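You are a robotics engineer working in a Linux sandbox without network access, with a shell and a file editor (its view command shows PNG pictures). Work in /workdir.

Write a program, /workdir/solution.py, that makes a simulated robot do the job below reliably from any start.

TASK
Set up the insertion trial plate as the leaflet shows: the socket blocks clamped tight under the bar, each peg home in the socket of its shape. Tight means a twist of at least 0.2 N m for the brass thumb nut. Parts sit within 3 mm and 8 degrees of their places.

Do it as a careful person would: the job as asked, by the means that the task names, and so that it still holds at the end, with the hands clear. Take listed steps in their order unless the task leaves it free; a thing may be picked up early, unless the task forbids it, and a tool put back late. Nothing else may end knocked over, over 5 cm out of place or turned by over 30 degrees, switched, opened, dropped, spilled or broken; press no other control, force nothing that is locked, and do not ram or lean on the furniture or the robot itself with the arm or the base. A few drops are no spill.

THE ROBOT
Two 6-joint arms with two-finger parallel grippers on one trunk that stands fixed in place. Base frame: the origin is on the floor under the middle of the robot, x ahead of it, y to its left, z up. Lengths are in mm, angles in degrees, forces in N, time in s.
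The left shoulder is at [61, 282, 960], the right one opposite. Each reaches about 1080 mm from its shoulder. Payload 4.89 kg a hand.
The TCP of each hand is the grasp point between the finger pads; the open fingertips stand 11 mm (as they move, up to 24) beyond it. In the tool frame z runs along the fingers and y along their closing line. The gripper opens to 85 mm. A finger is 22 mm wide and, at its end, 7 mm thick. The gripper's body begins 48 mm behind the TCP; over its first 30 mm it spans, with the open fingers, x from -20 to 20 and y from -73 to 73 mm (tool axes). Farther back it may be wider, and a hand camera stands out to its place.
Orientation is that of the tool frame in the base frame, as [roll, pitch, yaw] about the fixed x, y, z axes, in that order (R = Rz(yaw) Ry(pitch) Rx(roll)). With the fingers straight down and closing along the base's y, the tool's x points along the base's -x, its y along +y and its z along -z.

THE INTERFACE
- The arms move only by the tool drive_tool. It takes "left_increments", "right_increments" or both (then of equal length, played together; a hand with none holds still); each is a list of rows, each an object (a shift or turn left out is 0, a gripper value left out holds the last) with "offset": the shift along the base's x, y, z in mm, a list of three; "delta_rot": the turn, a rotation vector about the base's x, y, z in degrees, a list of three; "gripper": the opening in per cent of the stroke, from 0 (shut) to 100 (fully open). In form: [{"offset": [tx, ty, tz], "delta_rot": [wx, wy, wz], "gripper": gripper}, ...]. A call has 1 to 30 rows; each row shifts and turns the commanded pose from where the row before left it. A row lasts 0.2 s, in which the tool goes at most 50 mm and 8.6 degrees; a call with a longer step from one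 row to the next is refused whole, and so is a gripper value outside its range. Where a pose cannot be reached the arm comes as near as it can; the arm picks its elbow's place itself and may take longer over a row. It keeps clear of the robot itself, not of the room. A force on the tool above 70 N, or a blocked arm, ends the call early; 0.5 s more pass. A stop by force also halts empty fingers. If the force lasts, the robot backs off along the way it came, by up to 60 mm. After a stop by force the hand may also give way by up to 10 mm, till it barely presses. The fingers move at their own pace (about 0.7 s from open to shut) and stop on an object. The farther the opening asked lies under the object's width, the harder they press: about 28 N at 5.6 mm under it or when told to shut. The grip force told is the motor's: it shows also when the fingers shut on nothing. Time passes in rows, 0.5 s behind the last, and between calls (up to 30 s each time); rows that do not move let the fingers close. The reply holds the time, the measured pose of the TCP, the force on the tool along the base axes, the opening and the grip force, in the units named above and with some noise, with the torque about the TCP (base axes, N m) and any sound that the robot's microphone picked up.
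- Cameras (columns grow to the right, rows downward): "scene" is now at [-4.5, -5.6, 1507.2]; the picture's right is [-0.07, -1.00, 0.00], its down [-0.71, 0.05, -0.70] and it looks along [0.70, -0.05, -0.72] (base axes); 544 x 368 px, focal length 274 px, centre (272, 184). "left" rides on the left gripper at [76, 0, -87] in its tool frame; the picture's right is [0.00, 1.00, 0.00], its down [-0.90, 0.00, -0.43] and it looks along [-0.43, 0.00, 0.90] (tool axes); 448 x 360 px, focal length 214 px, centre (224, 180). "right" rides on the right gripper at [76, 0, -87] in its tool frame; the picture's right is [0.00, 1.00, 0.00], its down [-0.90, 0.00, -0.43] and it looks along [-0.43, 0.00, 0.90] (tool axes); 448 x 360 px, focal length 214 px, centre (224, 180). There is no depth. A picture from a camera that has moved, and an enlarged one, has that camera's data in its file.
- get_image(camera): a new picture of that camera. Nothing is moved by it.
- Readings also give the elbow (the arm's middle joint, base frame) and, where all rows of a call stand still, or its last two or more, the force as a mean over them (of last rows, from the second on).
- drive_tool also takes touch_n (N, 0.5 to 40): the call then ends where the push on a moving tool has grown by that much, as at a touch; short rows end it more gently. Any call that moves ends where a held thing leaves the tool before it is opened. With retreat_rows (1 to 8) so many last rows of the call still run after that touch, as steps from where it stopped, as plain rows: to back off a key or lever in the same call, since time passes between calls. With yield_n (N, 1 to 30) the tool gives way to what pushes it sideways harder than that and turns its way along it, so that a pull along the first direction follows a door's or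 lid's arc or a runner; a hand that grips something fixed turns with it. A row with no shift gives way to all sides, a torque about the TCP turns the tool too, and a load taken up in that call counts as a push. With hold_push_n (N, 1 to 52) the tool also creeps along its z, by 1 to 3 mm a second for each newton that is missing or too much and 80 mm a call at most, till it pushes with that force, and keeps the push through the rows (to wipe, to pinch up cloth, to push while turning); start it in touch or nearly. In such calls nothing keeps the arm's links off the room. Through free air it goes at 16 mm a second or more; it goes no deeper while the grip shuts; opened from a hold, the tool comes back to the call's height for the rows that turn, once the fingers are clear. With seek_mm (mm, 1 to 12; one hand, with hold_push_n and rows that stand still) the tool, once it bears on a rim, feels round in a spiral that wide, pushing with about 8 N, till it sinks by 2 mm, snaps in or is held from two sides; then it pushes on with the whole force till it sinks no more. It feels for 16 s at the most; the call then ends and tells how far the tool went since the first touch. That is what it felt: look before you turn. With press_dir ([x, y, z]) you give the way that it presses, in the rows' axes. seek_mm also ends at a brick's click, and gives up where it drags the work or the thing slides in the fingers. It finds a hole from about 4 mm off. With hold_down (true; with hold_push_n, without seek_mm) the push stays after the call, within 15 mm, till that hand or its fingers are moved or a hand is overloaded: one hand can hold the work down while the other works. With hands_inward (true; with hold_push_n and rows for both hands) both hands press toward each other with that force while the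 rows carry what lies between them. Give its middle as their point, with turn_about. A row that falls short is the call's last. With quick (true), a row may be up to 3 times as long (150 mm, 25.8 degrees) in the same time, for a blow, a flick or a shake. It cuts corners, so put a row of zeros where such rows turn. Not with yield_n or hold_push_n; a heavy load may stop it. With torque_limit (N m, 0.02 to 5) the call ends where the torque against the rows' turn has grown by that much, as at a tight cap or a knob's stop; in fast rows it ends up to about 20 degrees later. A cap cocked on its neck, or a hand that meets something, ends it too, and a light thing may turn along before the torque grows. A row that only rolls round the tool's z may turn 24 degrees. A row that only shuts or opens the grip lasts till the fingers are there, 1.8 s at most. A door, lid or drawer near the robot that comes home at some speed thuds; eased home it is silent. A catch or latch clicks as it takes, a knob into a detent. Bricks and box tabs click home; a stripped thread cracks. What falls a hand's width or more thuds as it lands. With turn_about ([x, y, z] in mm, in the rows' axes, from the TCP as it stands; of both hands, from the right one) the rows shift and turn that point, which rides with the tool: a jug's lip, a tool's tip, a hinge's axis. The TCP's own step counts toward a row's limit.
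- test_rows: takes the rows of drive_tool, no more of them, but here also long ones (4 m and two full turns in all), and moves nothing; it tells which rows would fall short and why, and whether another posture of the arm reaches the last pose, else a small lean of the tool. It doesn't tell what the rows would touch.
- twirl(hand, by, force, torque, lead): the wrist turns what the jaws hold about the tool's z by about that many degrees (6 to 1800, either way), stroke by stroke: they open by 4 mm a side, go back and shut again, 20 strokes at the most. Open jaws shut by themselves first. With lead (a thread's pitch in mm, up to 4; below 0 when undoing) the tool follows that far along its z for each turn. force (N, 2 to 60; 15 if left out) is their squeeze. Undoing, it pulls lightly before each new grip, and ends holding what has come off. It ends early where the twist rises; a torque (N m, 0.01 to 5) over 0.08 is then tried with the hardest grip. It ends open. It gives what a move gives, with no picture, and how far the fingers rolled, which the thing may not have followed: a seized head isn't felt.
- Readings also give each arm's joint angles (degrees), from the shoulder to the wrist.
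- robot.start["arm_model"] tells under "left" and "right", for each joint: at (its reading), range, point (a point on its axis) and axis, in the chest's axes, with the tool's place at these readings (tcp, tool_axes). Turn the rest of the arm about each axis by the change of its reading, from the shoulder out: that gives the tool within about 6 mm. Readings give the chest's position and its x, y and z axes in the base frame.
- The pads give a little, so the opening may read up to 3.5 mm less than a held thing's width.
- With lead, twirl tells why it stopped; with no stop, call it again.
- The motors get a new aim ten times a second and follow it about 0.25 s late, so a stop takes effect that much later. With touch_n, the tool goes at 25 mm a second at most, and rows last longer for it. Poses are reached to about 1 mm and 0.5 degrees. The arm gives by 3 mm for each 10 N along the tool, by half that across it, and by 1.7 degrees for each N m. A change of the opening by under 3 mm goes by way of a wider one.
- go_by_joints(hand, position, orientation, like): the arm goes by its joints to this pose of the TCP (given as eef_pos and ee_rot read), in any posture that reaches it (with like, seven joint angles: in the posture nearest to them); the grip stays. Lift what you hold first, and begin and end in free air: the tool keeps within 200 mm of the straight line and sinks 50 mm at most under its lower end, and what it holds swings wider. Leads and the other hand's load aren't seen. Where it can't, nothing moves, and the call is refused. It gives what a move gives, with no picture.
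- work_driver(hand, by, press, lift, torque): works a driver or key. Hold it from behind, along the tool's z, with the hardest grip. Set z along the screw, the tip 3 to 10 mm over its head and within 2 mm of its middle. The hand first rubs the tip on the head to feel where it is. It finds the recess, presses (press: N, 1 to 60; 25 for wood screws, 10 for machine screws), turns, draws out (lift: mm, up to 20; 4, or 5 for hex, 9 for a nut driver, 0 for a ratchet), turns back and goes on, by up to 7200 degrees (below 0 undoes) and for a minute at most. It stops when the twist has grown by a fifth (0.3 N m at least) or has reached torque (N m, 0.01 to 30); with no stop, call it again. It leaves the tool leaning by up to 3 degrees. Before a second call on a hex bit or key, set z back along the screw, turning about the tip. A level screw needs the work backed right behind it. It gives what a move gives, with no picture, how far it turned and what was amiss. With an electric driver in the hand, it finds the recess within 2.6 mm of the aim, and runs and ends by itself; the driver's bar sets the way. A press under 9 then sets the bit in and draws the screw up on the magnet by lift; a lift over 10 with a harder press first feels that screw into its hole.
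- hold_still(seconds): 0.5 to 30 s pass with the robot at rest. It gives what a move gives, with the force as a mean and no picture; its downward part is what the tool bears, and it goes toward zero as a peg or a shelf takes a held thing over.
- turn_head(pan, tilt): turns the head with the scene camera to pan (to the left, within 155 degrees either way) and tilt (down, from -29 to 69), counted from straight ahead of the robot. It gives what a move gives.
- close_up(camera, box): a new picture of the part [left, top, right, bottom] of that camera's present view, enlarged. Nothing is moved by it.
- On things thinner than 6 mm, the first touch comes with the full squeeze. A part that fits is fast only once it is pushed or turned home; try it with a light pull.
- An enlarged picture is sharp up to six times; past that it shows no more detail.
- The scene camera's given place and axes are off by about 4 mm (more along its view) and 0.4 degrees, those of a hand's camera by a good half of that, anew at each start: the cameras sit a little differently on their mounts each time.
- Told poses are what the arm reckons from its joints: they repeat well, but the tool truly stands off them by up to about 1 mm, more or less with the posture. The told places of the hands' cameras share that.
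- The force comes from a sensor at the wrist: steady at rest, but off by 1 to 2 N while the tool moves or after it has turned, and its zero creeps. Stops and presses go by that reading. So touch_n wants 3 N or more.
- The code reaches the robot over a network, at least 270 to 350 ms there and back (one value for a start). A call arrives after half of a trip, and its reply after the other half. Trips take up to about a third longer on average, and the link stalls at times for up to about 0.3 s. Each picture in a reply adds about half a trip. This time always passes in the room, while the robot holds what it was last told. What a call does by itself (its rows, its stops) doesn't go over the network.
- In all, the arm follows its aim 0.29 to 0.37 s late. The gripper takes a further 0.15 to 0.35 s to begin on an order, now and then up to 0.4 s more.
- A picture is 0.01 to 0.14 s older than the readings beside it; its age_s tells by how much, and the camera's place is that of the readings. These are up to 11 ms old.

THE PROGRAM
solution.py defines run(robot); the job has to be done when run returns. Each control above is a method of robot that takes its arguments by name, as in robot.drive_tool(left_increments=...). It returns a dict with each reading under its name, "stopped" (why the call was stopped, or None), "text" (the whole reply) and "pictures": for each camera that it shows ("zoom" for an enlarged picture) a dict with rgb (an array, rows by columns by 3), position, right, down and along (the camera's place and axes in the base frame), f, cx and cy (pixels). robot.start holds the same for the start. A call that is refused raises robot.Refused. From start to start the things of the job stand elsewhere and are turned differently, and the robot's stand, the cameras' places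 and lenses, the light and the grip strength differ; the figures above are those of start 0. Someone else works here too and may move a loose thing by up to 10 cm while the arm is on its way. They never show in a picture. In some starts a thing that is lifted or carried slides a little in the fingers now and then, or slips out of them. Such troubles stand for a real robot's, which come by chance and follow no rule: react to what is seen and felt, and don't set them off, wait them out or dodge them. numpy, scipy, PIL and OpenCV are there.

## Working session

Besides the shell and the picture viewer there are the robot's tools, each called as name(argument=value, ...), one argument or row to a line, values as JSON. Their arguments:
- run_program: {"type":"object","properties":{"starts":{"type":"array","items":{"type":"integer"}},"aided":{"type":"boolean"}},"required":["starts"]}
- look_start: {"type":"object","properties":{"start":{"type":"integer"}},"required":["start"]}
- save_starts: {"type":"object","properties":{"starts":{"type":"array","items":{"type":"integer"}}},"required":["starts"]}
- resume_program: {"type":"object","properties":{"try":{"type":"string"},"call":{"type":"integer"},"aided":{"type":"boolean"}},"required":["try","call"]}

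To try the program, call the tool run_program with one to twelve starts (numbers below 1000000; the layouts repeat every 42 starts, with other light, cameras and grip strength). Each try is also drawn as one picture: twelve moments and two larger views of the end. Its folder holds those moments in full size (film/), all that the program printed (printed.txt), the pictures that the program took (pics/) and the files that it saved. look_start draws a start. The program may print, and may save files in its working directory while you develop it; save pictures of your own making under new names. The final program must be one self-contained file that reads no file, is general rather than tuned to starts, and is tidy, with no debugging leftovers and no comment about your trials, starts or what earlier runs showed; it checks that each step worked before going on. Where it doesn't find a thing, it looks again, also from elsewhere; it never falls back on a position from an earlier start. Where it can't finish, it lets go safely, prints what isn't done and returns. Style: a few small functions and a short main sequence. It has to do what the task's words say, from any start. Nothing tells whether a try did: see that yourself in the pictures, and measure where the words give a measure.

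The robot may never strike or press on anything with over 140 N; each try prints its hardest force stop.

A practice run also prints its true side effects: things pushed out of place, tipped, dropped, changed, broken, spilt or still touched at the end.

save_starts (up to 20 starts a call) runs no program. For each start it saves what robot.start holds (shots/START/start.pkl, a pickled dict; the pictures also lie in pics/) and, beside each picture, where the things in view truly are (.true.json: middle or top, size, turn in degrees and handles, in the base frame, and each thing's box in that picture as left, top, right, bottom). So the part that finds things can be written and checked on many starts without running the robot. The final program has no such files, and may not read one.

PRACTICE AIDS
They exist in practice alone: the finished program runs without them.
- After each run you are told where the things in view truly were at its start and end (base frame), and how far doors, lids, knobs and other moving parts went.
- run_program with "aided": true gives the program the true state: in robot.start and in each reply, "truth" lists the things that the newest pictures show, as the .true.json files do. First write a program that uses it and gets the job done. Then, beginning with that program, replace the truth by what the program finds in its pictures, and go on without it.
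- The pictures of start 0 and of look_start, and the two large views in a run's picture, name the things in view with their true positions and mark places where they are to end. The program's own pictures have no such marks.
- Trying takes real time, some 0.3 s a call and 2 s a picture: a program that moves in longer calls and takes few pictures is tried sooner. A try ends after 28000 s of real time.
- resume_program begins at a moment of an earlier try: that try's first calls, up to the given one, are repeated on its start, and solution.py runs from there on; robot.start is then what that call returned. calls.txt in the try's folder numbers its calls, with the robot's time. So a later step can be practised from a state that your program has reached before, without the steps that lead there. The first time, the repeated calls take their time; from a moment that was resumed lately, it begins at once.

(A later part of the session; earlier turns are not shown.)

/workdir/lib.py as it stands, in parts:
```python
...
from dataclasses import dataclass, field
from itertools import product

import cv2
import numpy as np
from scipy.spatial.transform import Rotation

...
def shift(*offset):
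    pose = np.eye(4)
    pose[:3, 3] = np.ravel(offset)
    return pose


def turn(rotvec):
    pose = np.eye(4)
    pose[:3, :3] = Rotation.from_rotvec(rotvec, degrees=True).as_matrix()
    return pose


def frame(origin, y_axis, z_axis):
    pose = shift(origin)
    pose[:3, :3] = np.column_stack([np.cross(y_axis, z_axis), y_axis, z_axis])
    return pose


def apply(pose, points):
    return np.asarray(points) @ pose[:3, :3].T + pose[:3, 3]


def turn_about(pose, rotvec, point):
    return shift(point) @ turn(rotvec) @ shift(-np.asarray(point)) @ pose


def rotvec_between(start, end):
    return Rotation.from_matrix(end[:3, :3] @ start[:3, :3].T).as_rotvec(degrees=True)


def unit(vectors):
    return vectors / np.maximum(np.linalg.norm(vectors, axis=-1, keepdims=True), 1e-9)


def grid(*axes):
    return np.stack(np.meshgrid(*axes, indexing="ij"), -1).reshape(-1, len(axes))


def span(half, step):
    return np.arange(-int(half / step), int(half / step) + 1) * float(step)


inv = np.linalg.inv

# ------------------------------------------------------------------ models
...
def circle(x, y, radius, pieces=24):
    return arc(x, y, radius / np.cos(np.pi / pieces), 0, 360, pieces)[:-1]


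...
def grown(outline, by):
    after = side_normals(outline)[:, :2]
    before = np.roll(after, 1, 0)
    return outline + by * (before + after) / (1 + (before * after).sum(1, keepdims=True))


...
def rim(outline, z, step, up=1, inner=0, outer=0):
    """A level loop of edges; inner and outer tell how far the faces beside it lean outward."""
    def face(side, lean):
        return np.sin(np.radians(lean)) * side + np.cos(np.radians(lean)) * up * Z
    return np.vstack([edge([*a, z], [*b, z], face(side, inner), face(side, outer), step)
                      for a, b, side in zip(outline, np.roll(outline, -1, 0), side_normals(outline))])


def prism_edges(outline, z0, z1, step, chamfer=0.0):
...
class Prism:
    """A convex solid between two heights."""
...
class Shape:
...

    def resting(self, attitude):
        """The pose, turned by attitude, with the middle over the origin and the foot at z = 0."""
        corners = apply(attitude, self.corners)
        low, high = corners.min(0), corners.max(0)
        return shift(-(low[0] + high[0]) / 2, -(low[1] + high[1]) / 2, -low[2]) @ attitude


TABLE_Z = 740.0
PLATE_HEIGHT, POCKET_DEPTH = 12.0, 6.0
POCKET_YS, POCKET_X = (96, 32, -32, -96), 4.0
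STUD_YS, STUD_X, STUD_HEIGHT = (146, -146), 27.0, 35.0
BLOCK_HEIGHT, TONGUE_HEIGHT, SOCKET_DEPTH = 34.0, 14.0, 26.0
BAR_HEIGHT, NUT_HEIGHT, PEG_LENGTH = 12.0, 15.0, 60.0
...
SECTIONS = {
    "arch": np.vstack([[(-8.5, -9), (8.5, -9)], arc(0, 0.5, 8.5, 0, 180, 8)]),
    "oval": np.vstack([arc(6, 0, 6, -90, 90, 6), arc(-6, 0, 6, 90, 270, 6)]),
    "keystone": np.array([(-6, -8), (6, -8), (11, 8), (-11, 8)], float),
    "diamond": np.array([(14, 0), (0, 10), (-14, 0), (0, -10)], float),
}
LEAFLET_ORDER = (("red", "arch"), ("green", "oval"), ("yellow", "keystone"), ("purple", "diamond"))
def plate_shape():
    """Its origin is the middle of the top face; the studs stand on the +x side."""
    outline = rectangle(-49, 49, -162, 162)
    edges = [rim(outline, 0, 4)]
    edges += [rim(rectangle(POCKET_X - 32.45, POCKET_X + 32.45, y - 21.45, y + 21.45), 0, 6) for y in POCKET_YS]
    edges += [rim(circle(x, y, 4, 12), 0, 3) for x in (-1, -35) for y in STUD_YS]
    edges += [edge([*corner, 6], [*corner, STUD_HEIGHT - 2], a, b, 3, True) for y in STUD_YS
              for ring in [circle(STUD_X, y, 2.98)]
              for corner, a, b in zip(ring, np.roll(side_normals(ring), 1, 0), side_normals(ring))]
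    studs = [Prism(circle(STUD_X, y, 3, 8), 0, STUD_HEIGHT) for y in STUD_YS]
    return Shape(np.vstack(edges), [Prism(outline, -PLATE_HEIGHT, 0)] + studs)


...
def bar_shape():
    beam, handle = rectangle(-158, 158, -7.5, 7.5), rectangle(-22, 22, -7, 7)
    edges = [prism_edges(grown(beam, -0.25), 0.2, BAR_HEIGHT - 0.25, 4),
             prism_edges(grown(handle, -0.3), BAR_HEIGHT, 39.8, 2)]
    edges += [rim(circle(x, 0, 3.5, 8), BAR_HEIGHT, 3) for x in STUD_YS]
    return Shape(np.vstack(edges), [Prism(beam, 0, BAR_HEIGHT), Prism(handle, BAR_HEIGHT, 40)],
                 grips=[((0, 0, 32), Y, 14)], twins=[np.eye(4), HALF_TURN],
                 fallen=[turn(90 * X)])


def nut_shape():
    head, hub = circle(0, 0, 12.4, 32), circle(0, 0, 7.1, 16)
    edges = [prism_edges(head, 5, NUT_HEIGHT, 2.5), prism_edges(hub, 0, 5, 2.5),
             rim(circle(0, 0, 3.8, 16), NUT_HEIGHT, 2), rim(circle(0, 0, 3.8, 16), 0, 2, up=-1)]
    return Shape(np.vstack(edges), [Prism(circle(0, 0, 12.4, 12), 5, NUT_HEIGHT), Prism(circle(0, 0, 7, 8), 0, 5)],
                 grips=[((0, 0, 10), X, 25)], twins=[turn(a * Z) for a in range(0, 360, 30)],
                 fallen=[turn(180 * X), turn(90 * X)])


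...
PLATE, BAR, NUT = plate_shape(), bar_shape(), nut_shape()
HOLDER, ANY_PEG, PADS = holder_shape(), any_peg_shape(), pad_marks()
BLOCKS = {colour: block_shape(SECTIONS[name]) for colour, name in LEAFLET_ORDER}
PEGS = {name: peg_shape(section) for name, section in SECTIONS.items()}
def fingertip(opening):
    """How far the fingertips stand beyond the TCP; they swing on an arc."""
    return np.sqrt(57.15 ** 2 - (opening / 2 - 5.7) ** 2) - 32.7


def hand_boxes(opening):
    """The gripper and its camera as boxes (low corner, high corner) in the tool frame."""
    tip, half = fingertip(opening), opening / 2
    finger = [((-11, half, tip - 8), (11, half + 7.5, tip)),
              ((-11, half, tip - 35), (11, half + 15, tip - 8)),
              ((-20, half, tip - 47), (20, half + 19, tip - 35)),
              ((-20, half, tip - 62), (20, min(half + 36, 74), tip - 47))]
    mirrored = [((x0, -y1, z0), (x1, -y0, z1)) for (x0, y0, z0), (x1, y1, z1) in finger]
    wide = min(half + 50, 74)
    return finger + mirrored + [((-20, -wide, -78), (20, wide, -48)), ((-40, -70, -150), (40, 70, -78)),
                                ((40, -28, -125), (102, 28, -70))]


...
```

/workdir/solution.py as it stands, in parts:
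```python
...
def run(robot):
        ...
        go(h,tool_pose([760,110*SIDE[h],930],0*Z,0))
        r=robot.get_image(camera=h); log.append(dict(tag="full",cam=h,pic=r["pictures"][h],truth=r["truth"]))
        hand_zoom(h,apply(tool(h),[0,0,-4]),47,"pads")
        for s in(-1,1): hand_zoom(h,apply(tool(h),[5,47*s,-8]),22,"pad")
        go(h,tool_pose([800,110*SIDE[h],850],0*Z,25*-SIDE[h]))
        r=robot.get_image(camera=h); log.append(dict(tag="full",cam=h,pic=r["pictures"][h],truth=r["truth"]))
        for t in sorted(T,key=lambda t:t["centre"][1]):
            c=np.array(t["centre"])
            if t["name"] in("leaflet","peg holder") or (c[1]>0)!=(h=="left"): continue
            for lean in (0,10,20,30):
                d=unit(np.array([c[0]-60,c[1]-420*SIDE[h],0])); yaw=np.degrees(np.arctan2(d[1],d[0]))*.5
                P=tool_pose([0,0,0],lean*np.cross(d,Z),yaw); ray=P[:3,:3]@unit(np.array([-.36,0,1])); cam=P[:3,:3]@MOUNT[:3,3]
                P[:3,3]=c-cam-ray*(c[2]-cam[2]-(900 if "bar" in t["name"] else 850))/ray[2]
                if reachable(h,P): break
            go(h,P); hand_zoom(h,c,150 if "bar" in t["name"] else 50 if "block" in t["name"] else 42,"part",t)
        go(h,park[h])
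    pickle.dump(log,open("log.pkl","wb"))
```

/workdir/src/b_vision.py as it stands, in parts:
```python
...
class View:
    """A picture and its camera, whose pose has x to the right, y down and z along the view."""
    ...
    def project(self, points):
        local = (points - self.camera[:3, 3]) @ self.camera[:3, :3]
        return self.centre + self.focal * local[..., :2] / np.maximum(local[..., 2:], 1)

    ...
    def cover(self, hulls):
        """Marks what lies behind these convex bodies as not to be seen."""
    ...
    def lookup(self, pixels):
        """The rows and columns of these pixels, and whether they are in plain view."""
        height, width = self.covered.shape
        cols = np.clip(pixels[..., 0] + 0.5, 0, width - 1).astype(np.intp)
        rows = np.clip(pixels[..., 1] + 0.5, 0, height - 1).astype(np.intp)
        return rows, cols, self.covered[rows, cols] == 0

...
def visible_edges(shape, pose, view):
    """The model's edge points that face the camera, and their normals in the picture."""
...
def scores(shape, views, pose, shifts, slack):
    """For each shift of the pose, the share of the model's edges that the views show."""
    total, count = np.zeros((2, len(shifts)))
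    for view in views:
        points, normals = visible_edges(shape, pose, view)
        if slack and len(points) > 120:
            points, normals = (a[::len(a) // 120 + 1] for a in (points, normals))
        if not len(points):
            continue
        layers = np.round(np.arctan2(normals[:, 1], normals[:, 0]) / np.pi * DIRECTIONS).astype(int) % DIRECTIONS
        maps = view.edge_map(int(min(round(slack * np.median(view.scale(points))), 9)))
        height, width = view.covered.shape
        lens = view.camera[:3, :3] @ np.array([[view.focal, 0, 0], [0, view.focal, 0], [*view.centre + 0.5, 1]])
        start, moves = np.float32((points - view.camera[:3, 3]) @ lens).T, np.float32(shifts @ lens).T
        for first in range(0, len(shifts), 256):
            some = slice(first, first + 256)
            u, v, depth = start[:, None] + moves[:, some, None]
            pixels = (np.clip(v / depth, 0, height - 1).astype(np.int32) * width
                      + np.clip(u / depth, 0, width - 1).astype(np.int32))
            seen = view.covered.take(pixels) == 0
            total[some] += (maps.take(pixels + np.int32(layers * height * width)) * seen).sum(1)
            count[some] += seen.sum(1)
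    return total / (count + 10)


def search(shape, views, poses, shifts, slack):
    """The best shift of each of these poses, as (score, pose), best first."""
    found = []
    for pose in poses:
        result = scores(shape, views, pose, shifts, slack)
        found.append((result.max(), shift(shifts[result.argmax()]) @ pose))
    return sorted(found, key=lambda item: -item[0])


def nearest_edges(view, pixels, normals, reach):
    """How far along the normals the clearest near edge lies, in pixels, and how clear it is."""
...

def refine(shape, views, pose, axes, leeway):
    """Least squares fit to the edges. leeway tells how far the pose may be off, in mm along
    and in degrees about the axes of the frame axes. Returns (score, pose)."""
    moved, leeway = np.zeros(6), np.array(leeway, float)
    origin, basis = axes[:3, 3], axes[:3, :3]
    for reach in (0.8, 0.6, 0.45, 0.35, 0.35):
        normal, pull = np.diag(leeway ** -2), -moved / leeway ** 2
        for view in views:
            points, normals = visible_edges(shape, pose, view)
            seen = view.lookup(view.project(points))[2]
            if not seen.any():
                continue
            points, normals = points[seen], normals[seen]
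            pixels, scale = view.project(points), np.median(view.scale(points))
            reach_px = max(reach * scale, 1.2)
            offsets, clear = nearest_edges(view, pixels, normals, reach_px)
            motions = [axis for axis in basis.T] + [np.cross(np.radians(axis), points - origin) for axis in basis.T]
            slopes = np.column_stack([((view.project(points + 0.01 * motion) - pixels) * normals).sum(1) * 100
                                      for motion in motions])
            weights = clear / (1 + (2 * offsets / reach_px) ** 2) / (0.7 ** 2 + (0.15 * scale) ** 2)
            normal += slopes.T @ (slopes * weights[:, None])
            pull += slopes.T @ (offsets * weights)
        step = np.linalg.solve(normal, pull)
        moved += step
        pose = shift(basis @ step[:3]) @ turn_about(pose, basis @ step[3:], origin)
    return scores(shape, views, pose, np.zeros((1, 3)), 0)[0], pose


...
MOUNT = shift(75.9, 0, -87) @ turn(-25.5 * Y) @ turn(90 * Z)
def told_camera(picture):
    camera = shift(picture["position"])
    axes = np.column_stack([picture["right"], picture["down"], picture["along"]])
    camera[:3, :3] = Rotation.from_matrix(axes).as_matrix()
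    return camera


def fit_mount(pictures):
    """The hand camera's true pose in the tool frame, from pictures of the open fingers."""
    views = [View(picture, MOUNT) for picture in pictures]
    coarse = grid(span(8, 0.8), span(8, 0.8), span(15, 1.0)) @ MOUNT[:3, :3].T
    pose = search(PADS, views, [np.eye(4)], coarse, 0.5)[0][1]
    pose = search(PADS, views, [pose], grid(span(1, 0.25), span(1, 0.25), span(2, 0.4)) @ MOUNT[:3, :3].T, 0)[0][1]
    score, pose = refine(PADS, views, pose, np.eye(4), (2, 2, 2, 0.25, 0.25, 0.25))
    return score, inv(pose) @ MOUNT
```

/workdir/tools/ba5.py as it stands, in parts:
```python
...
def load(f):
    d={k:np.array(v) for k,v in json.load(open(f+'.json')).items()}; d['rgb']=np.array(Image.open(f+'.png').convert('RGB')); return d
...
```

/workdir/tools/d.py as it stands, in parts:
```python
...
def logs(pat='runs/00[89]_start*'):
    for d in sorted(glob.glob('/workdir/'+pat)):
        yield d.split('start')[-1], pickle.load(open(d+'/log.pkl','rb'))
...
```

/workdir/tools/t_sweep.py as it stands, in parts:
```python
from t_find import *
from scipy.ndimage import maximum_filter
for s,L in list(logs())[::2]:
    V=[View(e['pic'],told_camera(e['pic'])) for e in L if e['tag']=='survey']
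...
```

```bash
cd /workdir && python - <<'EOF'
s=open('src/a_shapes.py').read()
s=s.replace('''def apply(pose, points):
    return np.asarray(points) @ pose[:3, :3].T + pose[:3, 3]
''','''def apply(pose, points):
    return np.asarray(points) @ pose[:3, :3].T + pose[:3, 3]


def raised(pose, height):
    return shift(0, 0, height) @ pose
''')
s=s.replace('''def unit(vectors):''','''def angle_between(start, end):
    return np.linalg.norm(rotvec_between(start, end))


def unit(vectors):''')
s=s.replace('''    def resting(self, attitude):''','''    def middle(self, pose):
        corners = apply(pose, self.corners)
        return (corners.min(0) + corners.max(0)) / 2

    def radius(self, pose):
        """How far it spreads around its middle, seen from above."""
        return np.linalg.norm((apply(pose, self.corners) - self.middle(pose))[:, :2], axis=1).max()

    def nearest_twin(self, pose, like):
        return min((pose @ twin for twin in self.twins), key=lambda twin: angle_between(twin, like))

    def resting(self, attitude):''')
s=s.replace("edges = [rim(outline, 0, 4)]","edges = [rim(outline, 0, 3)]").replace("y + 21.45), 0, 6) for y in POCKET_YS]","y + 21.45), 0, 3) for y in POCKET_YS]")
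s=s.replace("grips=[((0, 0, 32), Y, 14)]","grips=[((0, 0, 33), Y, 14)]").replace("grips=[((0, 0, 10), X, 25)]","grips=[((0, 0, 7.5), X, 25)]")
a=s.index("def hand_boxes")
s=s[:a]+'''def hand_boxes(opening, tip):
    """The fingers, the body and the camera as boxes (low and high corner) in the tool frame."""
    half = opening / 2
    finger = [((-11, half, tip - 8), (11, half + 7.5, tip)),
              ((-11, half, tip - 35), (11, half + 15, tip - 8)),
              ((-20, half, tip - 47), (20, half + 19, tip - 35)),
              ((-20, half, tip - 62), (20, min(half + 36, 74), tip - 47))]
    mirrored = [((x0, -y1, z0), (x1, -y0, z1)) for (x0, y0, z0), (x1, y1, z1) in finger]
    wide = min(half + 50, 74)
    body = [((-20, -wide, -78), (20, wide, -48)), ((-40, -70, -150), (40, 70, -78))]
    return np.array(finger + mirrored + body + [((40, -28, -125), (102, 28, -70))], float)


def box_corners(boxes):
    return np.stack([boxes[:, ends, [0, 1, 2]] for ends in product((0, 1), repeat=3)], 1)
'''
open('src/a_shapes.py','w').write(s)

s=open('src/b_vision.py').read()
s=s.replace("if slack and len(points) > 120:","if slack > 0.5 and len(points) > 120:")
a=s.index("def refine(");b=s.index("MOUNT = ")
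s=s[:a]+'''def refine(shape, views, pose, axes, doubt):
    """Least squares fit to the nearest edges. doubt tells how far the pose is likely to be
    off, in mm along and in degrees about the axes of the frame axes."""
    moved, doubt = np.zeros(6), np.array(doubt, float)
    origin, basis = axes[:3, 3], axes[:3, :3]
    for reach in (0.8, 0.6, 0.45, 0.35, 0.35):
        normal, pull = np.diag(doubt ** -2), -moved / doubt ** 2
        for view in views:
            points, normals = visible_edges(shape, pose, view)
            seen = view.lookup(view.project(points))[2]
            if not seen.any():
                continue
            points, normals = points[seen], normals[seen]
            pixels, scale = view.project(points), np.median(view.scale(points))
            reach_px = max(reach * scale, 1.2)
            offsets, clear = nearest_edges(view, pixels, normals, reach_px)
            motions = [*basis.T] + [np.cross(np.radians(axis), points - origin) for axis in basis.T]
            slopes = np.column_stack([((view.project(points + 0.01 * motion) - pixels) * normals).sum(1) * 100
                                      for motion in motions])
            weights = clear / (1 + (2 * offsets / reach_px) ** 2) / (0.7 ** 2 + (0.15 * scale) ** 2)
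            normal += slopes.T @ (slopes * weights[:, None])
            pull += slopes.T @ (offsets * weights)
        step = np.linalg.solve(normal, pull)
        moved += step
        pose = shift(basis @ step[:3]) @ turn_about(pose, basis @ step[3:], origin)
    return pose


def match(shape, views, pose):
    """By how much the views show more of the model's edges at this pose than beside it."""
    beside = np.array([[*spot, 0] for radius in (4, 8) for spot in circle(0, 0, radius, 8)])
    result = scores(shape, views, pose, np.vstack([np.zeros(3), beside]), 0)
    return result[0] - np.median(result[1:])


def fit(shape, views, pose, axes, leeway):
    """Fits a thing that lies within leeway of pose: mm along and degrees about the axes of
    the frame axes. Returns (match, pose)."""
    leeway, origin, basis = np.array(leeway, float), axes[:3, 3], axes[:3, :3]
    step = min(np.degrees(0.6 / np.linalg.norm(apply(pose, shape.corners) - origin, axis=1).max()), 2.5)
    shifts = grid(*(span(most, 0.7) for most in leeway[:3]))
    found = []
    for angles in grid(*(span(most, step) for most in leeway[3:])):
        turned = turn_about(pose, basis @ angles, origin)
        far = ((shifts / leeway[:3]) ** 2).sum(1) + ((angles / leeway[3:]) ** 2).sum()
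        result = scores(shape, views, turned, shifts @ basis.T, 0.3) - 0.02 * far
        found.append((result.max(), shift(basis @ shifts[result.argmax()]) @ turned))
    pose = refine(shape, views, max(found, key=first)[1], axes, np.minimum(leeway / 2, 2))
    return match(shape, views, pose), pose


def settle(shape, views, pose):
    """Fits a thing at rest that is within 2 mm of pose. Returns (match, pose)."""
    yaw = min(np.degrees(2.2 / shape.radius(pose)), 8)
    return fit(shape, views, pose, shift(shape.middle(pose)), (2.2, 2.2, 1.5, 0.15, 0.15, yaw))


def find(shape, views, spots, attitudes):
    """Looks for a thing that rests on one of these spots, in one of these attitudes and
    turned any way about the vertical. Returns (match, pose)."""
    found, centre = [], spots.mean(0)
    for attitude in attitudes:
        rest = shape.resting(attitude)
        alike = sum((attitude @ twin @ inv(attitude))[2, 2] > 0.99 for twin in shape.twins)
        yaws = np.arange(0, 360 / alike, min(np.degrees(2.2 / shape.radius(rest)), 8)) if alike < 9 else [0]
        found += search(shape, views, [shift(centre) @ turn(yaw * Z) @ rest for yaw in yaws], spots - centre, 1.2)
    distinct = []
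    for _, pose in sorted(found, key=first, reverse=True)[:30]:
        if len(distinct) < 4 and all(angle_between(pose, other) > 15 for other in distinct):
            distinct.append(pose)
    return max((settle(shape, views, pose) for pose in distinct), key=first)


'''+s[b:]
s=s.replace("    return sorted(found, key=lambda item: -item[0])\n","    return sorted(found, key=first, reverse=True)\n")
s=s.replace("for first in range(0, len(shifts), 256):\n            some = slice(first, first + 256)","for begin in range(0, len(shifts), 256):\n            some = slice(begin, begin + 256)")
s=s.replace('''    score, pose = refine(PADS, views, pose, np.eye(4), (2, 2, 2, 0.25, 0.25, 0.25))
    return score, inv(pose) @ MOUNT''','''    pose = refine(PADS, views, pose, np.eye(4), (2, 2, 2, 0.25, 0.25, 0.25))
    return match(PADS, views, pose), inv(pose) @ MOUNT''')
open('src/b_vision.py','w').write(s)
s=open('src/a_shapes.py').read()
s=s.replace("from itertools import product\n","from itertools import product\nfrom operator import itemgetter\n").replace("inv = np.linalg.inv\n","inv, first = np.linalg.inv, itemgetter(0)\n")
s=s.replace("from scipy.spatial.transform","from scipy.ndimage import maximum_filter\nfrom scipy.spatial.transform")
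open('src/a_shapes.py','w').write(s)
EOF
cat > src/c_arm.py <<'EOF'

# ------------------------------------------------------------------ the arms

HANDS = ("left", "right")
SIDE = {"left": 1, "right": -1}
ARM_LENGTH, WRIST_LIMIT, STROKE = 812.0, 168.0, 85.0
TRAVEL_Z = TABLE_Z + 92     # nothing on the table but the leaflet reaches this high
STILL = [{}, {}]


class Mishap(Exception):
    """A step didn't work; it may be tried anew."""


def shoulder(hand):
    return np.array([60.0, 420 * SIDE[hand], 960])


def posture(hand, tools):
    """For tool poses: the distance from shoulder to wrist, the wrist's height,
    the heading of the arm, and the angle of its last joint."""
    across, along = tools[..., :3, 0], tools[..., :3, 2]
    pivot = tools[..., :3, 3] - 242 * along - shoulder(hand)
    distance = np.maximum(np.linalg.norm(pivot[..., :2], axis=-1), 140)
    heading = np.arctan2(pivot[..., 1], pivot[..., 0]) + SIDE[hand] * np.arcsin(133 / distance)
    ahead = np.stack([np.cos(heading), np.sin(heading), 0 * heading], -1)
    link = unit(np.cross(along, np.cross(Z, ahead)))
    wrist = pivot - 100 * link
    twist = np.arctan2((np.cross(link, across) * along).sum(-1), -(across * link).sum(-1))
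    length = np.hypot((wrist * ahead).sum(-1), wrist[..., 2])
    return length, shoulder(hand)[2] + wrist[..., 2], np.degrees(heading), np.degrees(twist)


def reachable(hand, tools):
    length, height, _, twist = posture(hand, tools)
    return (length > 300) & (length < ARM_LENGTH) & (height > TABLE_Z + 135) & (abs(twist) < WRIST_LIMIT)


def lean_of(tool):
    """The level rotation vector that leans a tool which points straight down into this one."""
    axis = np.cross(-Z, tool[:3, 2])
    return unit(axis) * np.degrees(np.arctan2(np.linalg.norm(axis), -tool[2, 2]))


def yaw_of(hand, tool):
    """The tool's turn about the vertical, counted the way round that its last joint goes."""
    upright = turn(-lean_of(tool)) @ tool
    yaw = np.degrees(np.arctan2(-upright[1, 0], -upright[0, 0]))
    expected = sum(posture(hand, tool)[2:])
    return expected + (yaw - expected + 180) % 360 - 180


def tool_pose(position, lean=(0, 0, 0), yaw=0):
    return shift(position) @ turn(lean) @ turn(yaw * Z) @ turn(180 * Y)


def poses_between(hand, start, end, step):
    """Poses along a straight line, turning the way that keeps the last joint in its range."""
    a, b = (np.concatenate([pose[:3, 3], lean_of(pose), [yaw_of(hand, pose)]]) for pose in (start, end))
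    angle = np.linalg.norm((b - a)[3:5]) + abs(b[6] - a[6])
    count = int(max(np.linalg.norm((b - a)[:3]) / step, angle / 8) + 1)
    return [tool_pose(s[:3], s[3:6], s[6]) for s in np.linspace(a, b, count + 1)]


def viewpoint(hand, point, height=TRAVEL_Z + 15):
    """A tool pose at this height from which the open hand's camera sees the point, or None."""
    outward = unit((point - shoulder(hand)) * [1, 1, 0])
    for lean in (0, 10, 20, 30):
        tool = tool_pose([0, 0, height], lean * np.cross(outward, Z))
        eye, ray = apply(tool, MOUNT[:3, 3]), tool[:3, :3] @ [-0.36, 0, 1]
        tool = shift(point - eye - ray * (point[2] - eye[2]) / ray[2]) @ tool
        if reachable(hand, tool):
            return tool
    return None


def zoom(robot, camera, size, pixel, half):
    """An enlarged picture that reaches at least half pixels around this pixel."""
    size = np.array(size)
    extent = size * np.clip(half / size[1], 1 / 12, 1 / 2)
    centre = np.clip(pixel, extent, size - extent)
    box = np.round([*(centre - extent), *(centre + extent)]).astype(int).tolist()
    return robot.close_up(camera=camera, box=box)["pictures"]["zoom"]


class Arm:
    def __init__(self, robot, hand):
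        self.robot, self.hand = robot, hand
        self.mount = MOUNT
        self.load, self.load_pose = None, None  # the held part, and its pose in the tool frame
        self.lens = robot.start["pictures"][hand]
        self.note(robot.start)

    def note(self, reply):
        self.tool = shift(reply[self.hand + "_eef_pos"])
        self.tool[:3, :3] = Rotation.from_euler("xyz", reply[self.hand + "_ee_rot"], degrees=True).as_matrix()
        self.opening = reply[self.hand + "_opening"]
        self.force = np.array(reply[self.hand + "_force"])
        return reply.get("stopped")

    def drive(self, rows, **options):
        """Plays rows of drive_tool. Returns why they were stopped, or None."""
        for begin in range(0, len(rows), 30):
            stopped = self.note(self.robot.drive_tool(**{self.hand + "_increments": rows[begin:begin + 30]}, **options))
            if stopped:
                return stopped
        return None

    def move(self, waypoints, step=45.0, **options):
        rows = []
        for start, end in zip([self.tool] + waypoints, waypoints):
            poses = poses_between(self.hand, start, end, step)
            rows += [{"offset": (b[:3, 3] - a[:3, 3]).tolist(), "delta_rot": rotvec_between(a, b).tolist()}
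                     for a, b in zip(poses, poses[1:])]
        return self.drive(rows + STILL, **options)

    def set_opening(self, opening):
        self.drive([{"gripper": float(np.clip(100 * opening / STROKE, 0, 100))}])

    def hulls(self, tool):
        return apply(tool, box_corners(hand_boxes(self.opening, fingertip(self.opening))))

    def outline(self, tool):
        """The corners of the hand and of what it holds."""
        corners = self.hulls(tool).reshape(-1, 3)
        if self.load:
            corners = np.vstack([corners, apply(tool @ self.load_pose, self.load.shape.corners)])
        return corners

    def picture(self, point, radius):
        camera = View(self.lens, self.tool @ self.mount)
        size = camera.covered.shape[::-1]
        picture = zoom(self.robot, self.hand, size, camera.project(point), radius * camera.scale(point)[0])
        self.tool = told_camera(picture) @ inv(MOUNT)
        return picture

    def look(self, point, radius, hidden=()):
        """A view of what lies within radius of the point, but not behind the hand or these hulls."""
        picture = self.picture(point, radius)
        return View(picture, self.tool @ self.mount).cover([*self.hulls(self.tool)[:-2], *hidden])

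    def calibrate(self):
        """Finds the camera's true place on the hand from the open fingers."""
        pictures = [self.picture(apply(self.tool, [5, 47 * side, -8]), 22) for side in (-1, 1)]
        score, mount = fit_mount(pictures)
        if score > 0.3:
            self.mount = mount
        return score > 0.3
EOF
cat > src/d_bench.py <<'EOF'

# ------------------------------------------------------------------ the bench

TABLE_X, TABLE_Y = (556, 1100), (-720, 640)
PAINTS = {  # hue, saturation and brightness (that of the mat is 1), each from, to
    "red": ((340, 370), (0.5, 1), (0.2, 9)),
    "orange": ((10, 32), (0.55, 1), (0.2, 9)),
    "brass": ((28, 64), (0.33, 1), (0.2, 9)),
    "yellow": ((32, 62), (0.55, 1), (0.3, 9)),
    "green": ((105, 170), (0.42, 1), (0.12, 9)),
    "purple": ((238, 305), (0.38, 1), (0.2, 9)),
    "black": ((0, 360), (0, 0.6), (0, 0.36)),
}
GOOD_MATCH = 0.25


@dataclass(eq=False)
class Thing:
    name: str
    shape: Shape
    paint: str = None           # the steel pegs have none
    seat: "Thing" = None        # what it is fitted to
    place: np.ndarray = None    # its pose there, in the frame of the seat
    depth: float = 0.0          # how far above its place it first meets the seat
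    pose: np.ndarray = None     # where it is, if that is known
    home: bool = False

    @property
    def goal(self):
        return self.seat.pose @ self.place

    @property
    def middle(self):
        return self.shape.middle(self.pose)

    @property
    def hulls(self):
        return [apply(self.pose, solid.corners) for solid in self.shape.solids]

    def distance(self, points):
        local = apply(inv(self.pose), points)
        return np.min([solid.distance(local) for solid in self.shape.solids], 0)


class Bench:
    """The two arms, and what is known of the things on the table."""

    def __init__(self, robot):
        self.robot = robot
        self.arms = {hand: Arm(robot, hand) for hand in HANDS}
        self.plate, self.holder = Thing("plate", PLATE), Thing("peg holder", HOLDER, "orange")
        self.leaflet = Thing("leaflet", None)
        self.blocks = [Thing(f"{colour} block", BLOCKS[colour], colour, self.plate,
                             shift(POCKET_X - 11, y, -POCKET_DEPTH) @ turn(-90 * Z), POCKET_DEPTH)
                       for (colour, _), y in zip(LEAFLET_ORDER, POCKET_YS)]
        level = TONGUE_HEIGHT - POCKET_DEPTH
        self.bar = Thing("bar", BAR, "black", self.plate, shift(STUD_X, 0, level) @ turn(90 * Z), STUD_HEIGHT - level)
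        level += BAR_HEIGHT
        self.nuts = [Thing(f"{hand} nut", NUT, "brass", self.plate, shift(STUD_X, y, level), STUD_HEIGHT - level)
                     for hand, y in zip(HANDS, STUD_YS)]
        self.pegs = [Thing(f"{name} peg", PEGS[name], None, block, shift(0, 0, BLOCK_HEIGHT - SOCKET_DEPTH), SOCKET_DEPTH)
                     for (_, name), block in zip(LEAFLET_ORDER, self.blocks)]
        self.parts = self.blocks + [self.bar] + self.nuts + self.pegs

    def known(self, *but):
        things = [self.plate, self.holder, self.leaflet] + self.parts
        return [thing for thing in things if thing.pose is not None and thing not in but]

    def spots_around(self, point, radius, step=2):
        """Points near this one on which a thing may stand: on the table, the plate or the holder."""
        spots = grid(point[0] + span(radius, step), point[1] + span(radius, step), [TABLE_Z])
        if self.plate.pose is not None:
            x, y, _ = apply(inv(self.plate.pose), spots).T
            pocket = (abs(x - POCKET_X) < 31) & (abs(y[:, None] - POCKET_YS).min(1) < 20)
            spots[:, 2] += (self.plate.distance(spots + Z) < 0) * (PLATE_HEIGHT - POCKET_DEPTH * pocket)
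        if self.holder.pose is not None:
            spots[:, 2] += (self.holder.distance(spots + 9 * Z) < -5) * 4
        return spots

    def aloft(self, arm, tool):
        """The pose over this one at which the hand and its load pass above the things."""
        tool = raised(tool, max(0, TRAVEL_Z - arm.outline(tool)[:, 2].min()))
        inward = unit((shoulder(arm.hand) - tool[:3, 3]) * [1, 1, 0])
        for _ in range(40):
            if self.leaflet.pose is not None and self.leaflet.distance(arm.outline(tool)).min() < 0:
                tool = shift(-3 * X) @ tool
            elif posture(arm.hand, tool)[0] > ARM_LENGTH:
                tool = shift(3 * inward) @ tool
        return tool

    def travel(self, arm, target):
        """Straight up out of the things, and then to above the target."""
        start = self.aloft(arm, arm.tool)
        rise = [raised(arm.tool, min(start[2, 3] - arm.tool[2, 3], 40))]
        path = poses_between(arm.hand, start, self.aloft(arm, target), 42)
        stopped = arm.move(rise + [self.aloft(arm, pose) for pose in path], 49)
        if stopped:
            raise Mishap(f"the {arm.hand} arm was stopped: {stopped}")

    def park(self, hand):
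        rest = tool_pose([430, 590 * SIDE[hand], 1020])
        if np.linalg.norm((self.arms[hand].tool - rest)[:3, 3]) > 20:
            self.travel(self.arms[hand], rest)

    def go_over(self, hand, target):
        """Parks the other arm and takes this one, with open fingers, to above the target."""
        self.park(HANDS[hand == HANDS[0]])
        arm = self.arms[hand]
        self.travel(arm, target)
        if arm.opening < STROKE - 3:
            arm.set_opening(STROKE)
        return arm

    def view_of(self, point, radius, height=TRAVEL_Z + 15):
        """A view of the point from the hand on its side, or None if that can't get there."""
        hand = HANDS[int(point[1] < 0)]
        tool = viewpoint(hand, point, height)
        return None if tool is None else self.go_over(hand, tool).look(point, radius)


# ------------------------------------------------------------------ finding things


def head_views(bench):
    for hand in HANDS:
        bench.park(hand)
    bench.robot.turn_head(pan=0, tilt=44)
    whole = bench.robot.get_image(camera="scene")["pictures"]["scene"]
    camera, size = View(whole, told_camera(whole)), whole["rgb"].shape[1::-1]
    centres = [np.array([775, y, TABLE_Z + 20]) for y in (380, -40, -460)]
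    pictures = [zoom(bench.robot, "scene", size, camera.project(at), 205 * camera.scale(at)[0]) for at in centres]
    return [View(picture, told_camera(picture)) for picture in pictures]


def hand_views(bench):
    centres = [np.array([x, y, TABLE_Z]) for y in (450, 150, -150, -450) for x in (680, 900)]
    return [view for view in (bench.view_of(at, 190, TABLE_Z + 260) for at in centres) if view]


def table_map(views, xs, ys, z):
    """The table seen from above, as hue, saturation and brightness (the usual one is 1)."""
    points = grid(xs, ys, [z])
    rgb = np.full((len(points), 3), np.nan, np.float32)
    for view in views:
        rows, cols, seen = view.lookup(view.project(points))
        rgb[seen] = view.smooth[rows[seen], cols[seen]]
    rgb[np.isnan(rgb[:, 0])] = np.nanmedian(rgb, 0)
    hsv = cv2.cvtColor(rgb.reshape(len(xs), len(ys), 3), cv2.COLOR_RGB2HSV)
    hsv[..., 2] /= np.median(hsv[..., 2])
    return points.reshape(hsv.shape), hsv


def blobs(points, mask):
    """The points of each connected patch of the mask."""
    mask = cv2.morphologyEx(mask.astype(np.uint8), cv2.MORPH_CLOSE, np.ones((3, 3)))
    count, labels = cv2.connectedComponents(cv2.morphologyEx(mask, cv2.MORPH_OPEN, np.ones((3, 3))))
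    return [points[labels == label] for label in range(1, count)]


def find_leaflet(bench, views):
    """Keeps the hands off the big white sheet, and off all that lies behind it."""
    points, hsv = table_map(views, np.arange(900, 1300, 4), np.arange(*TABLE_Y, 4), TABLE_Z)
    white = (hsv[..., 1] < 0.3) & (hsv[..., 2] > 0.82 * np.percentile(hsv[..., 2], 96))
    patches = [patch for patch in blobs(points, white) if patch[:, 0].max() > 1150 and len(patch) > 100]
    if patches:
        hull = cv2.convexHull(np.vstack(patches)[:, :2].astype(np.float32))
        outline = grown(cv2.approxPolyDP(hull, 8, True)[:, 0].astype(float), 12)
        bench.leaflet.shape = Shape(prism_edges(outline, 0, 280, 15), [Prism(outline, 0, 280)])
        bench.leaflet.pose = shift(0, 0, TABLE_Z)


def find_plate(bench, views):
    middle = shift(850, 0, TABLE_Z + PLATE_HEIGHT)
    poses = [middle @ turn(yaw * Z) for yaw in span(15, 1.5)]
    pose = search(PLATE, views, poses, grid(span(150, 4), span(300, 4), [0]), 2.5)[0][1]
    view = bench.view_of(pose[:3, 3], 150)
    if view:
        poses = [pose @ turn(yaw * Z) for yaw in span(2.5, 0.5)]
        score, pose = settle(PLATE, [view], search(PLATE, [view], poses, grid(span(26, 2), span(26, 2), [0]), 1.2)[0][1])
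        if score > GOOD_MATCH:
            bench.plate.pose = pose


def painted_spots(views, thing):
    """Where the views show patches of the thing's colour, those of about its size first."""
    points, hsv = table_map(views, np.arange(*TABLE_X, 2), np.arange(*TABLE_Y, 2), TABLE_Z + 12)
    (low, high), *others = PAINTS[thing.paint]
    mask = (hsv[..., 0] - low) % 360 <= high - low
    for channel, (low, high) in enumerate(others, 1):
        mask &= (hsv[..., channel] >= low) & (hsv[..., channel] <= high)
    length, width, height = np.ptp(thing.shape.solids[0].corners, axis=0)
    area = max(length, width) * (min(length, width) + height)
    sized = [(abs(np.log(4 * len(patch) / area)), patch.mean(0)) for patch in blobs(points, mask)]
    return [spot for misfit, spot in sorted(sized, key=first) if misfit < 1.5]


def peg_spots(bench, views):
    """Where the views show something like a standing peg, the clearest first."""
    xs, found = np.arange(*TABLE_X, 3), []
    for y in range(*TABLE_Y, 150):
        spots = bench.spots_around([830, y + 75], 273, 3).reshape(183, 183, 3)[:, 60:-60]
        centre = spots.mean((0, 1))
        result = scores(ANY_PEG, views, shift(centre), (spots - centre).reshape(-1, 3), 2).reshape(spots.shape[:2])
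        peaks = (result == maximum_filter(result, 11)) & (result > 0.3)
        peaks[:, :6] = peaks[:, -7:] = False
        found += zip(result[peaks], spots[peaks] + PEG_LENGTH / 2 * Z)
    return [spot for _, spot in sorted(found, key=first, reverse=True)]


def unclaimed(bench, spots, things):
    """Those spots at which no other known thing is."""
    others = [other for other in bench.known(bench.plate, bench.holder, *things)]
    return [spot for spot in spots if all(other.distance(spot) > (14 if things[0].paint is None else 3) for other in others)]


def inspect(bench, things, spot):
    """Takes a close look at the spot. Returns (match, thing, pose) for the best of these things."""
    size = max(thing.shape.radius(np.eye(4)) for thing in things)
    view = bench.view_of(spot, min(size + 42, 170))
    if view is None:
        return 0, things[0], None
    spots = bench.spots_around(spot, 20 + size / 10)
    found = [(*find(thing.shape, [view], spots, [np.eye(4)]), thing) for thing in things]
    score, pose, thing = max(found, key=first)
    return score, thing, pose


def find_painted(bench, views, thing):
    for spot in unclaimed(bench, painted_spots(views, thing), [thing])[:4]:
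        score, _, pose = inspect(bench, [thing], spot)
        if score > GOOD_MATCH:
            thing.pose = pose
            return


def find_pegs(bench, views):
    """Each missing peg is taken to be where it matches best, and better than the other pegs."""
    best = {peg: 0 for peg in bench.pegs if peg.pose is None}
    spots = unclaimed(bench, peg_spots(bench, views), list(best))[:len(best) + 6]
    for spot in spots:
        score, peg, pose = inspect(bench, list(best), spot)
        if score > max(best[peg], GOOD_MATCH):
            best[peg], peg.pose = score, pose
        if min(best.values()) > 1.6 * GOOD_MATCH:
            return


def survey(bench):
    """Finds the things whose places aren't known: from the head, and failing that from the hands."""
    for take_views in (head_views, hand_views):
        views = take_views(bench)
        if bench.leaflet.pose is None:
            find_leaflet(bench, views)
        if bench.plate.pose is None:
            find_plate(bench, views)
        for thing in bench.blocks + [bench.bar, bench.holder] + bench.nuts:
            if thing.pose is None:
                find_painted(bench, views, thing)
        if any(peg.pose is None for peg in bench.pegs):
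            find_pegs(bench, views)
        if all(thing.pose is not None for thing in [bench.plate] + bench.parts):
            return
EOF
cat > src/x_dev.py <<'EOF'

# ---- dev instrumentation
import pickle as _pk, time as _tm
np.set_printoptions(precision=2, suppress=True, linewidth=200)
_N=[0]; _LOG=[]
def _draw(view, items, text):
    im=view.rgb.astype(np.uint8).copy(); im[view.covered>0]//=2
    for shape,pose,c in items:
        p,n=visible_edges(shape,pose,view)
        for q in view.project(p):
            if abs(q).max()<5000: cv2.circle(im,(int(q[0]*16),int(q[1]*16)),10,c,-1,cv2.LINE_AA,4)
    cv2.putText(im,text,(3,13),0,.45,(0,0,0),3); cv2.putText(im,text,(3,13),0,.45,(255,255,0),1)
    _N[0]+=1; cv2.imwrite("d%03d.jpg"%_N[0],im[...,::-1]); return _N[0]
def _name(shape):
    for k,v in [*BLOCKS.items(),*PEGS.items(),("bar",BAR),("nut",NUT),("plate",PLATE),("holder",HOLDER)]:
        if v is shape: return k
_depth=[0]
def _wrap(fn):
    def inner(shape,views,*a,**k):
        _depth[0]+=1
        try: s,p=fn(shape,views,*a,**k)
        finally: _depth[0]-=1
        if _depth[0]==0:
            n=_draw(views[0],[(shape,p,(255,0,0))],"%d %s %s %.2f"%(_N[0]+1,fn.__name__,_name(shape),s))
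            d="" if fn.__name__=="find" else "d %s %s"%((p-a[0])[:3,3],rotvec_between(a[0],p))
            print("   [%d] %s %s %.2f"%(n,fn.__name__,_name(shape),s),p[:3,3],rotvec_between(np.eye(4),p),d)
        return s,p
    return inner
fit,settle,find=_wrap(fit),_wrap(settle),_wrap(find)
class _Spy:
    def __init__(s,r): s._r=r; s.start=r.start; s.Refused=r.Refused; s.n=0
    def __getattr__(s,k):
        f=getattr(s._r,k)
        def call(**a):
            r=f(**a); s.n+=1
            if k in("close_up","get_image"): _LOG.append((s.n,_N[0],a,r["pictures"]))
            h=a.get("hand") or ("left" if "left_increments" in a else "right" if "right_increments" in a else None)
            opt={x:y for x,y in a.items() if not x.endswith("increments")}
            if h and(opt or r.get("stopped")):
                print("  #%d t%.0f %s %s"%(s.n,r["t"],k,opt),np.array(r[h+"_eef_pos"]),"F",np.array(r[h+"_force"]),"o",r[h+"_opening"],"STOP:",r.get("stopped"))
                if k!="drive_tool" or "seek_mm" in a: print("     ",[l for l in r["text"].split("\n") if not l.startswith(("left_","right_","chest","head","t:"))])
            if "sound" in r and r["sound"]: print("  #%d sound"%s.n,r["sound"])
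            return r
        return call
_run=run
def run(robot):
    t=_tm.process_time()
    try: _run(_Spy(robot))
    finally:
        print("cpu %.0f s"%(_tm.process_time()-t)); _pk.dump(_LOG,open("log.pkl","wb"))
EOF
cat > src/x5.py <<'EOF'

def run(robot):
    bench=Bench(robot)
    for h in HANDS:
        print(h,bench.go_over(h,tool_pose([720,200*SIDE[h],900])).calibrate())
    survey(bench)
    print(bench.leaflet.shape.solids[0].corners[:,:2].round().tolist())
    for t in bench.known(): print(t.name,t.middle)
EOF
cat > mk.sh <<'EOF'
#!/bin/bash
# mk.sh [main file] : dev build
cd /workdir
cat src/a_shapes.py src/b_vision.py src/c_arm.py src/d_bench.py $(ls src/e_*.py src/f_*.py 2>/dev/null) > lib.py
cat lib.py ${1:-src/g_main.py} src/x_dev.py > solution.py
python -m pyflakes solution.py 2>/dev/null | head; python -c "import solution"
EOF
chmod +x mk.sh; ./mk.sh src/x5.py
cd tools; cat > t_surv.py <<'EOF'
from d import *
class R: pass
for s,L in logs():
    V=[View(e['pic'],told_camera(e['pic'])) for e in L if e['tag']=='survey']
    T=[e for e in L if e['tag']=='scene'][0]['truth']
    r=R(); r.start=pickle.load(open('/workdir/shots/0/start.pkl','rb'))
    b=Bench(r); find_leaflet(b,V); c=b.leaflet.shape.solids[0].corners; c=c[:len(c)//2,:2]
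    out=[]
    def rank(sp,name):
        return ['%d/%d:%.0f'%(d.argmin(),len(sp),d.min()) for t in T if name in t['name'] for d in [np.linalg.norm(np.array(sp)[:,:2]-t['centre'][:2],axis=1)]]
    for t in b.blocks+[b.bar,b.holder,b.nuts[0]]:
        out+=rank(unclaimed(b,painted_spots(V,t),[t]),t.name.split()[-1 if t.paint in('brass','orange') else 0])
    sp=unclaimed(b,peg_spots(b,V),b.pegs)
    print(s,c[np.argsort(c[:,0])[:2]].round().tolist(),' '.join(out),'|',*[x for n in SECTIONS for x in rank(sp,n)])
EOF
OMP_NUM_THREADS=1 python t_surv.py
```

```text
0 [[979.0, -254.0], [1005.0, 187.0]] 0/1:10 0/1:9 0/1:12 0/1:6 0/2:10 0/3:9 1/3:9 | 0/31:12 3/31:17 5/31:11 1/31:11
43 [[1003.0, -373.0], [1049.0, 68.0]] 0/1:15 0/1:11 0/1:12 0/1:10 0/3:3 0/2:6 1/2:6 | 0/44:4 4/44:14 2/44:6 1/44:7
44 [[987.0, 313.0], [1029.0, -128.0]] 0/1:2 0/1:11 0/1:3 0/1:13 0/2:6 1/2:5 0/2:4 | 0/27:5 2/27:12 3/27:3 1/27:4
45 [[980.0, -310.0], [988.0, 131.0]] 0/1:8 0/1:13 0/1:12 0/1:14 0/2:7 1/2:7 0/2:9 | 2/30:5 3/30:6 1/30:9 0/30:8
46 [[1030.0, 142.0], [1110.0, -291.0]] 0/1:2 0/1:1 0/1:1 0/1:6 0/3:4 1/3:3 0/3:3 | 1/39:5 2/39:2 0/39:1
47 [[1012.0, -421.0], [1028.0, 20.0]] 0/1:10 0/1:15 0/1:5 0/1:9 1/3:4 0/3:7 1/3:6 | 1/39:8 2/39:18 0/39:4 3/39:7
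48 [[895.0, 392.0], [954.0, -40.0]] 0/1:6 0/1:6 0/1:5 0/1:3 0/2:7 1/3:8 0/3:10 | 0/39:9 1/39:5 3/39:7 2/39:9
49 [[1043.0, 171.0], [1073.0, -279.0]] 0/1:12 0/1:10 0/1:12 0/1:3 0/1:5 1/2:4 0/2:6 | 0/33:9 3/33:16 1/33:9 2/33:6
50 [[995.0, 135.0], [1025.0, -306.0]] 0/1:12 0/1:14 0/1:7 0/1:13 0/2:5 0/3:6 1/3:5 | 0/37:6 2/37:14 1/37:6 3/37:5
51 [[1007.0, 210.0], [1061.0, -231.0]] 0/1:9 0/1:10 0/1:11 0/1:9 0/5:5 1/2:5 0/2:5 | 1/43:6 3/43:10 4/43:3 0/43:8
52 [[983.0, -162.0], [1017.0, 274.0]] 0/1:3 0/1:1 0/1:8 0/1:5 0/2:6 1/3:6 0/3:5 | 0/42:5 1/42:10 4/42:5 2/42:5
53 [[948.0, -52.0], [964.0, 389.0]] 0/1:8 0/1:7 0/1:10 0/1:4 0/2:0 0/2:2 1/2:2 | 0/42:5 3/42:13 1/42:11 2/42:5
54 [[1015.0, 87.0], [1036.0, -354.0]] 0/1:5 0/1:4 0/1:2 0/1:1 0/2:6 0/2:6 1/2:6 | 1/25:6 5/25:9 6/25:5 0/25:4
```

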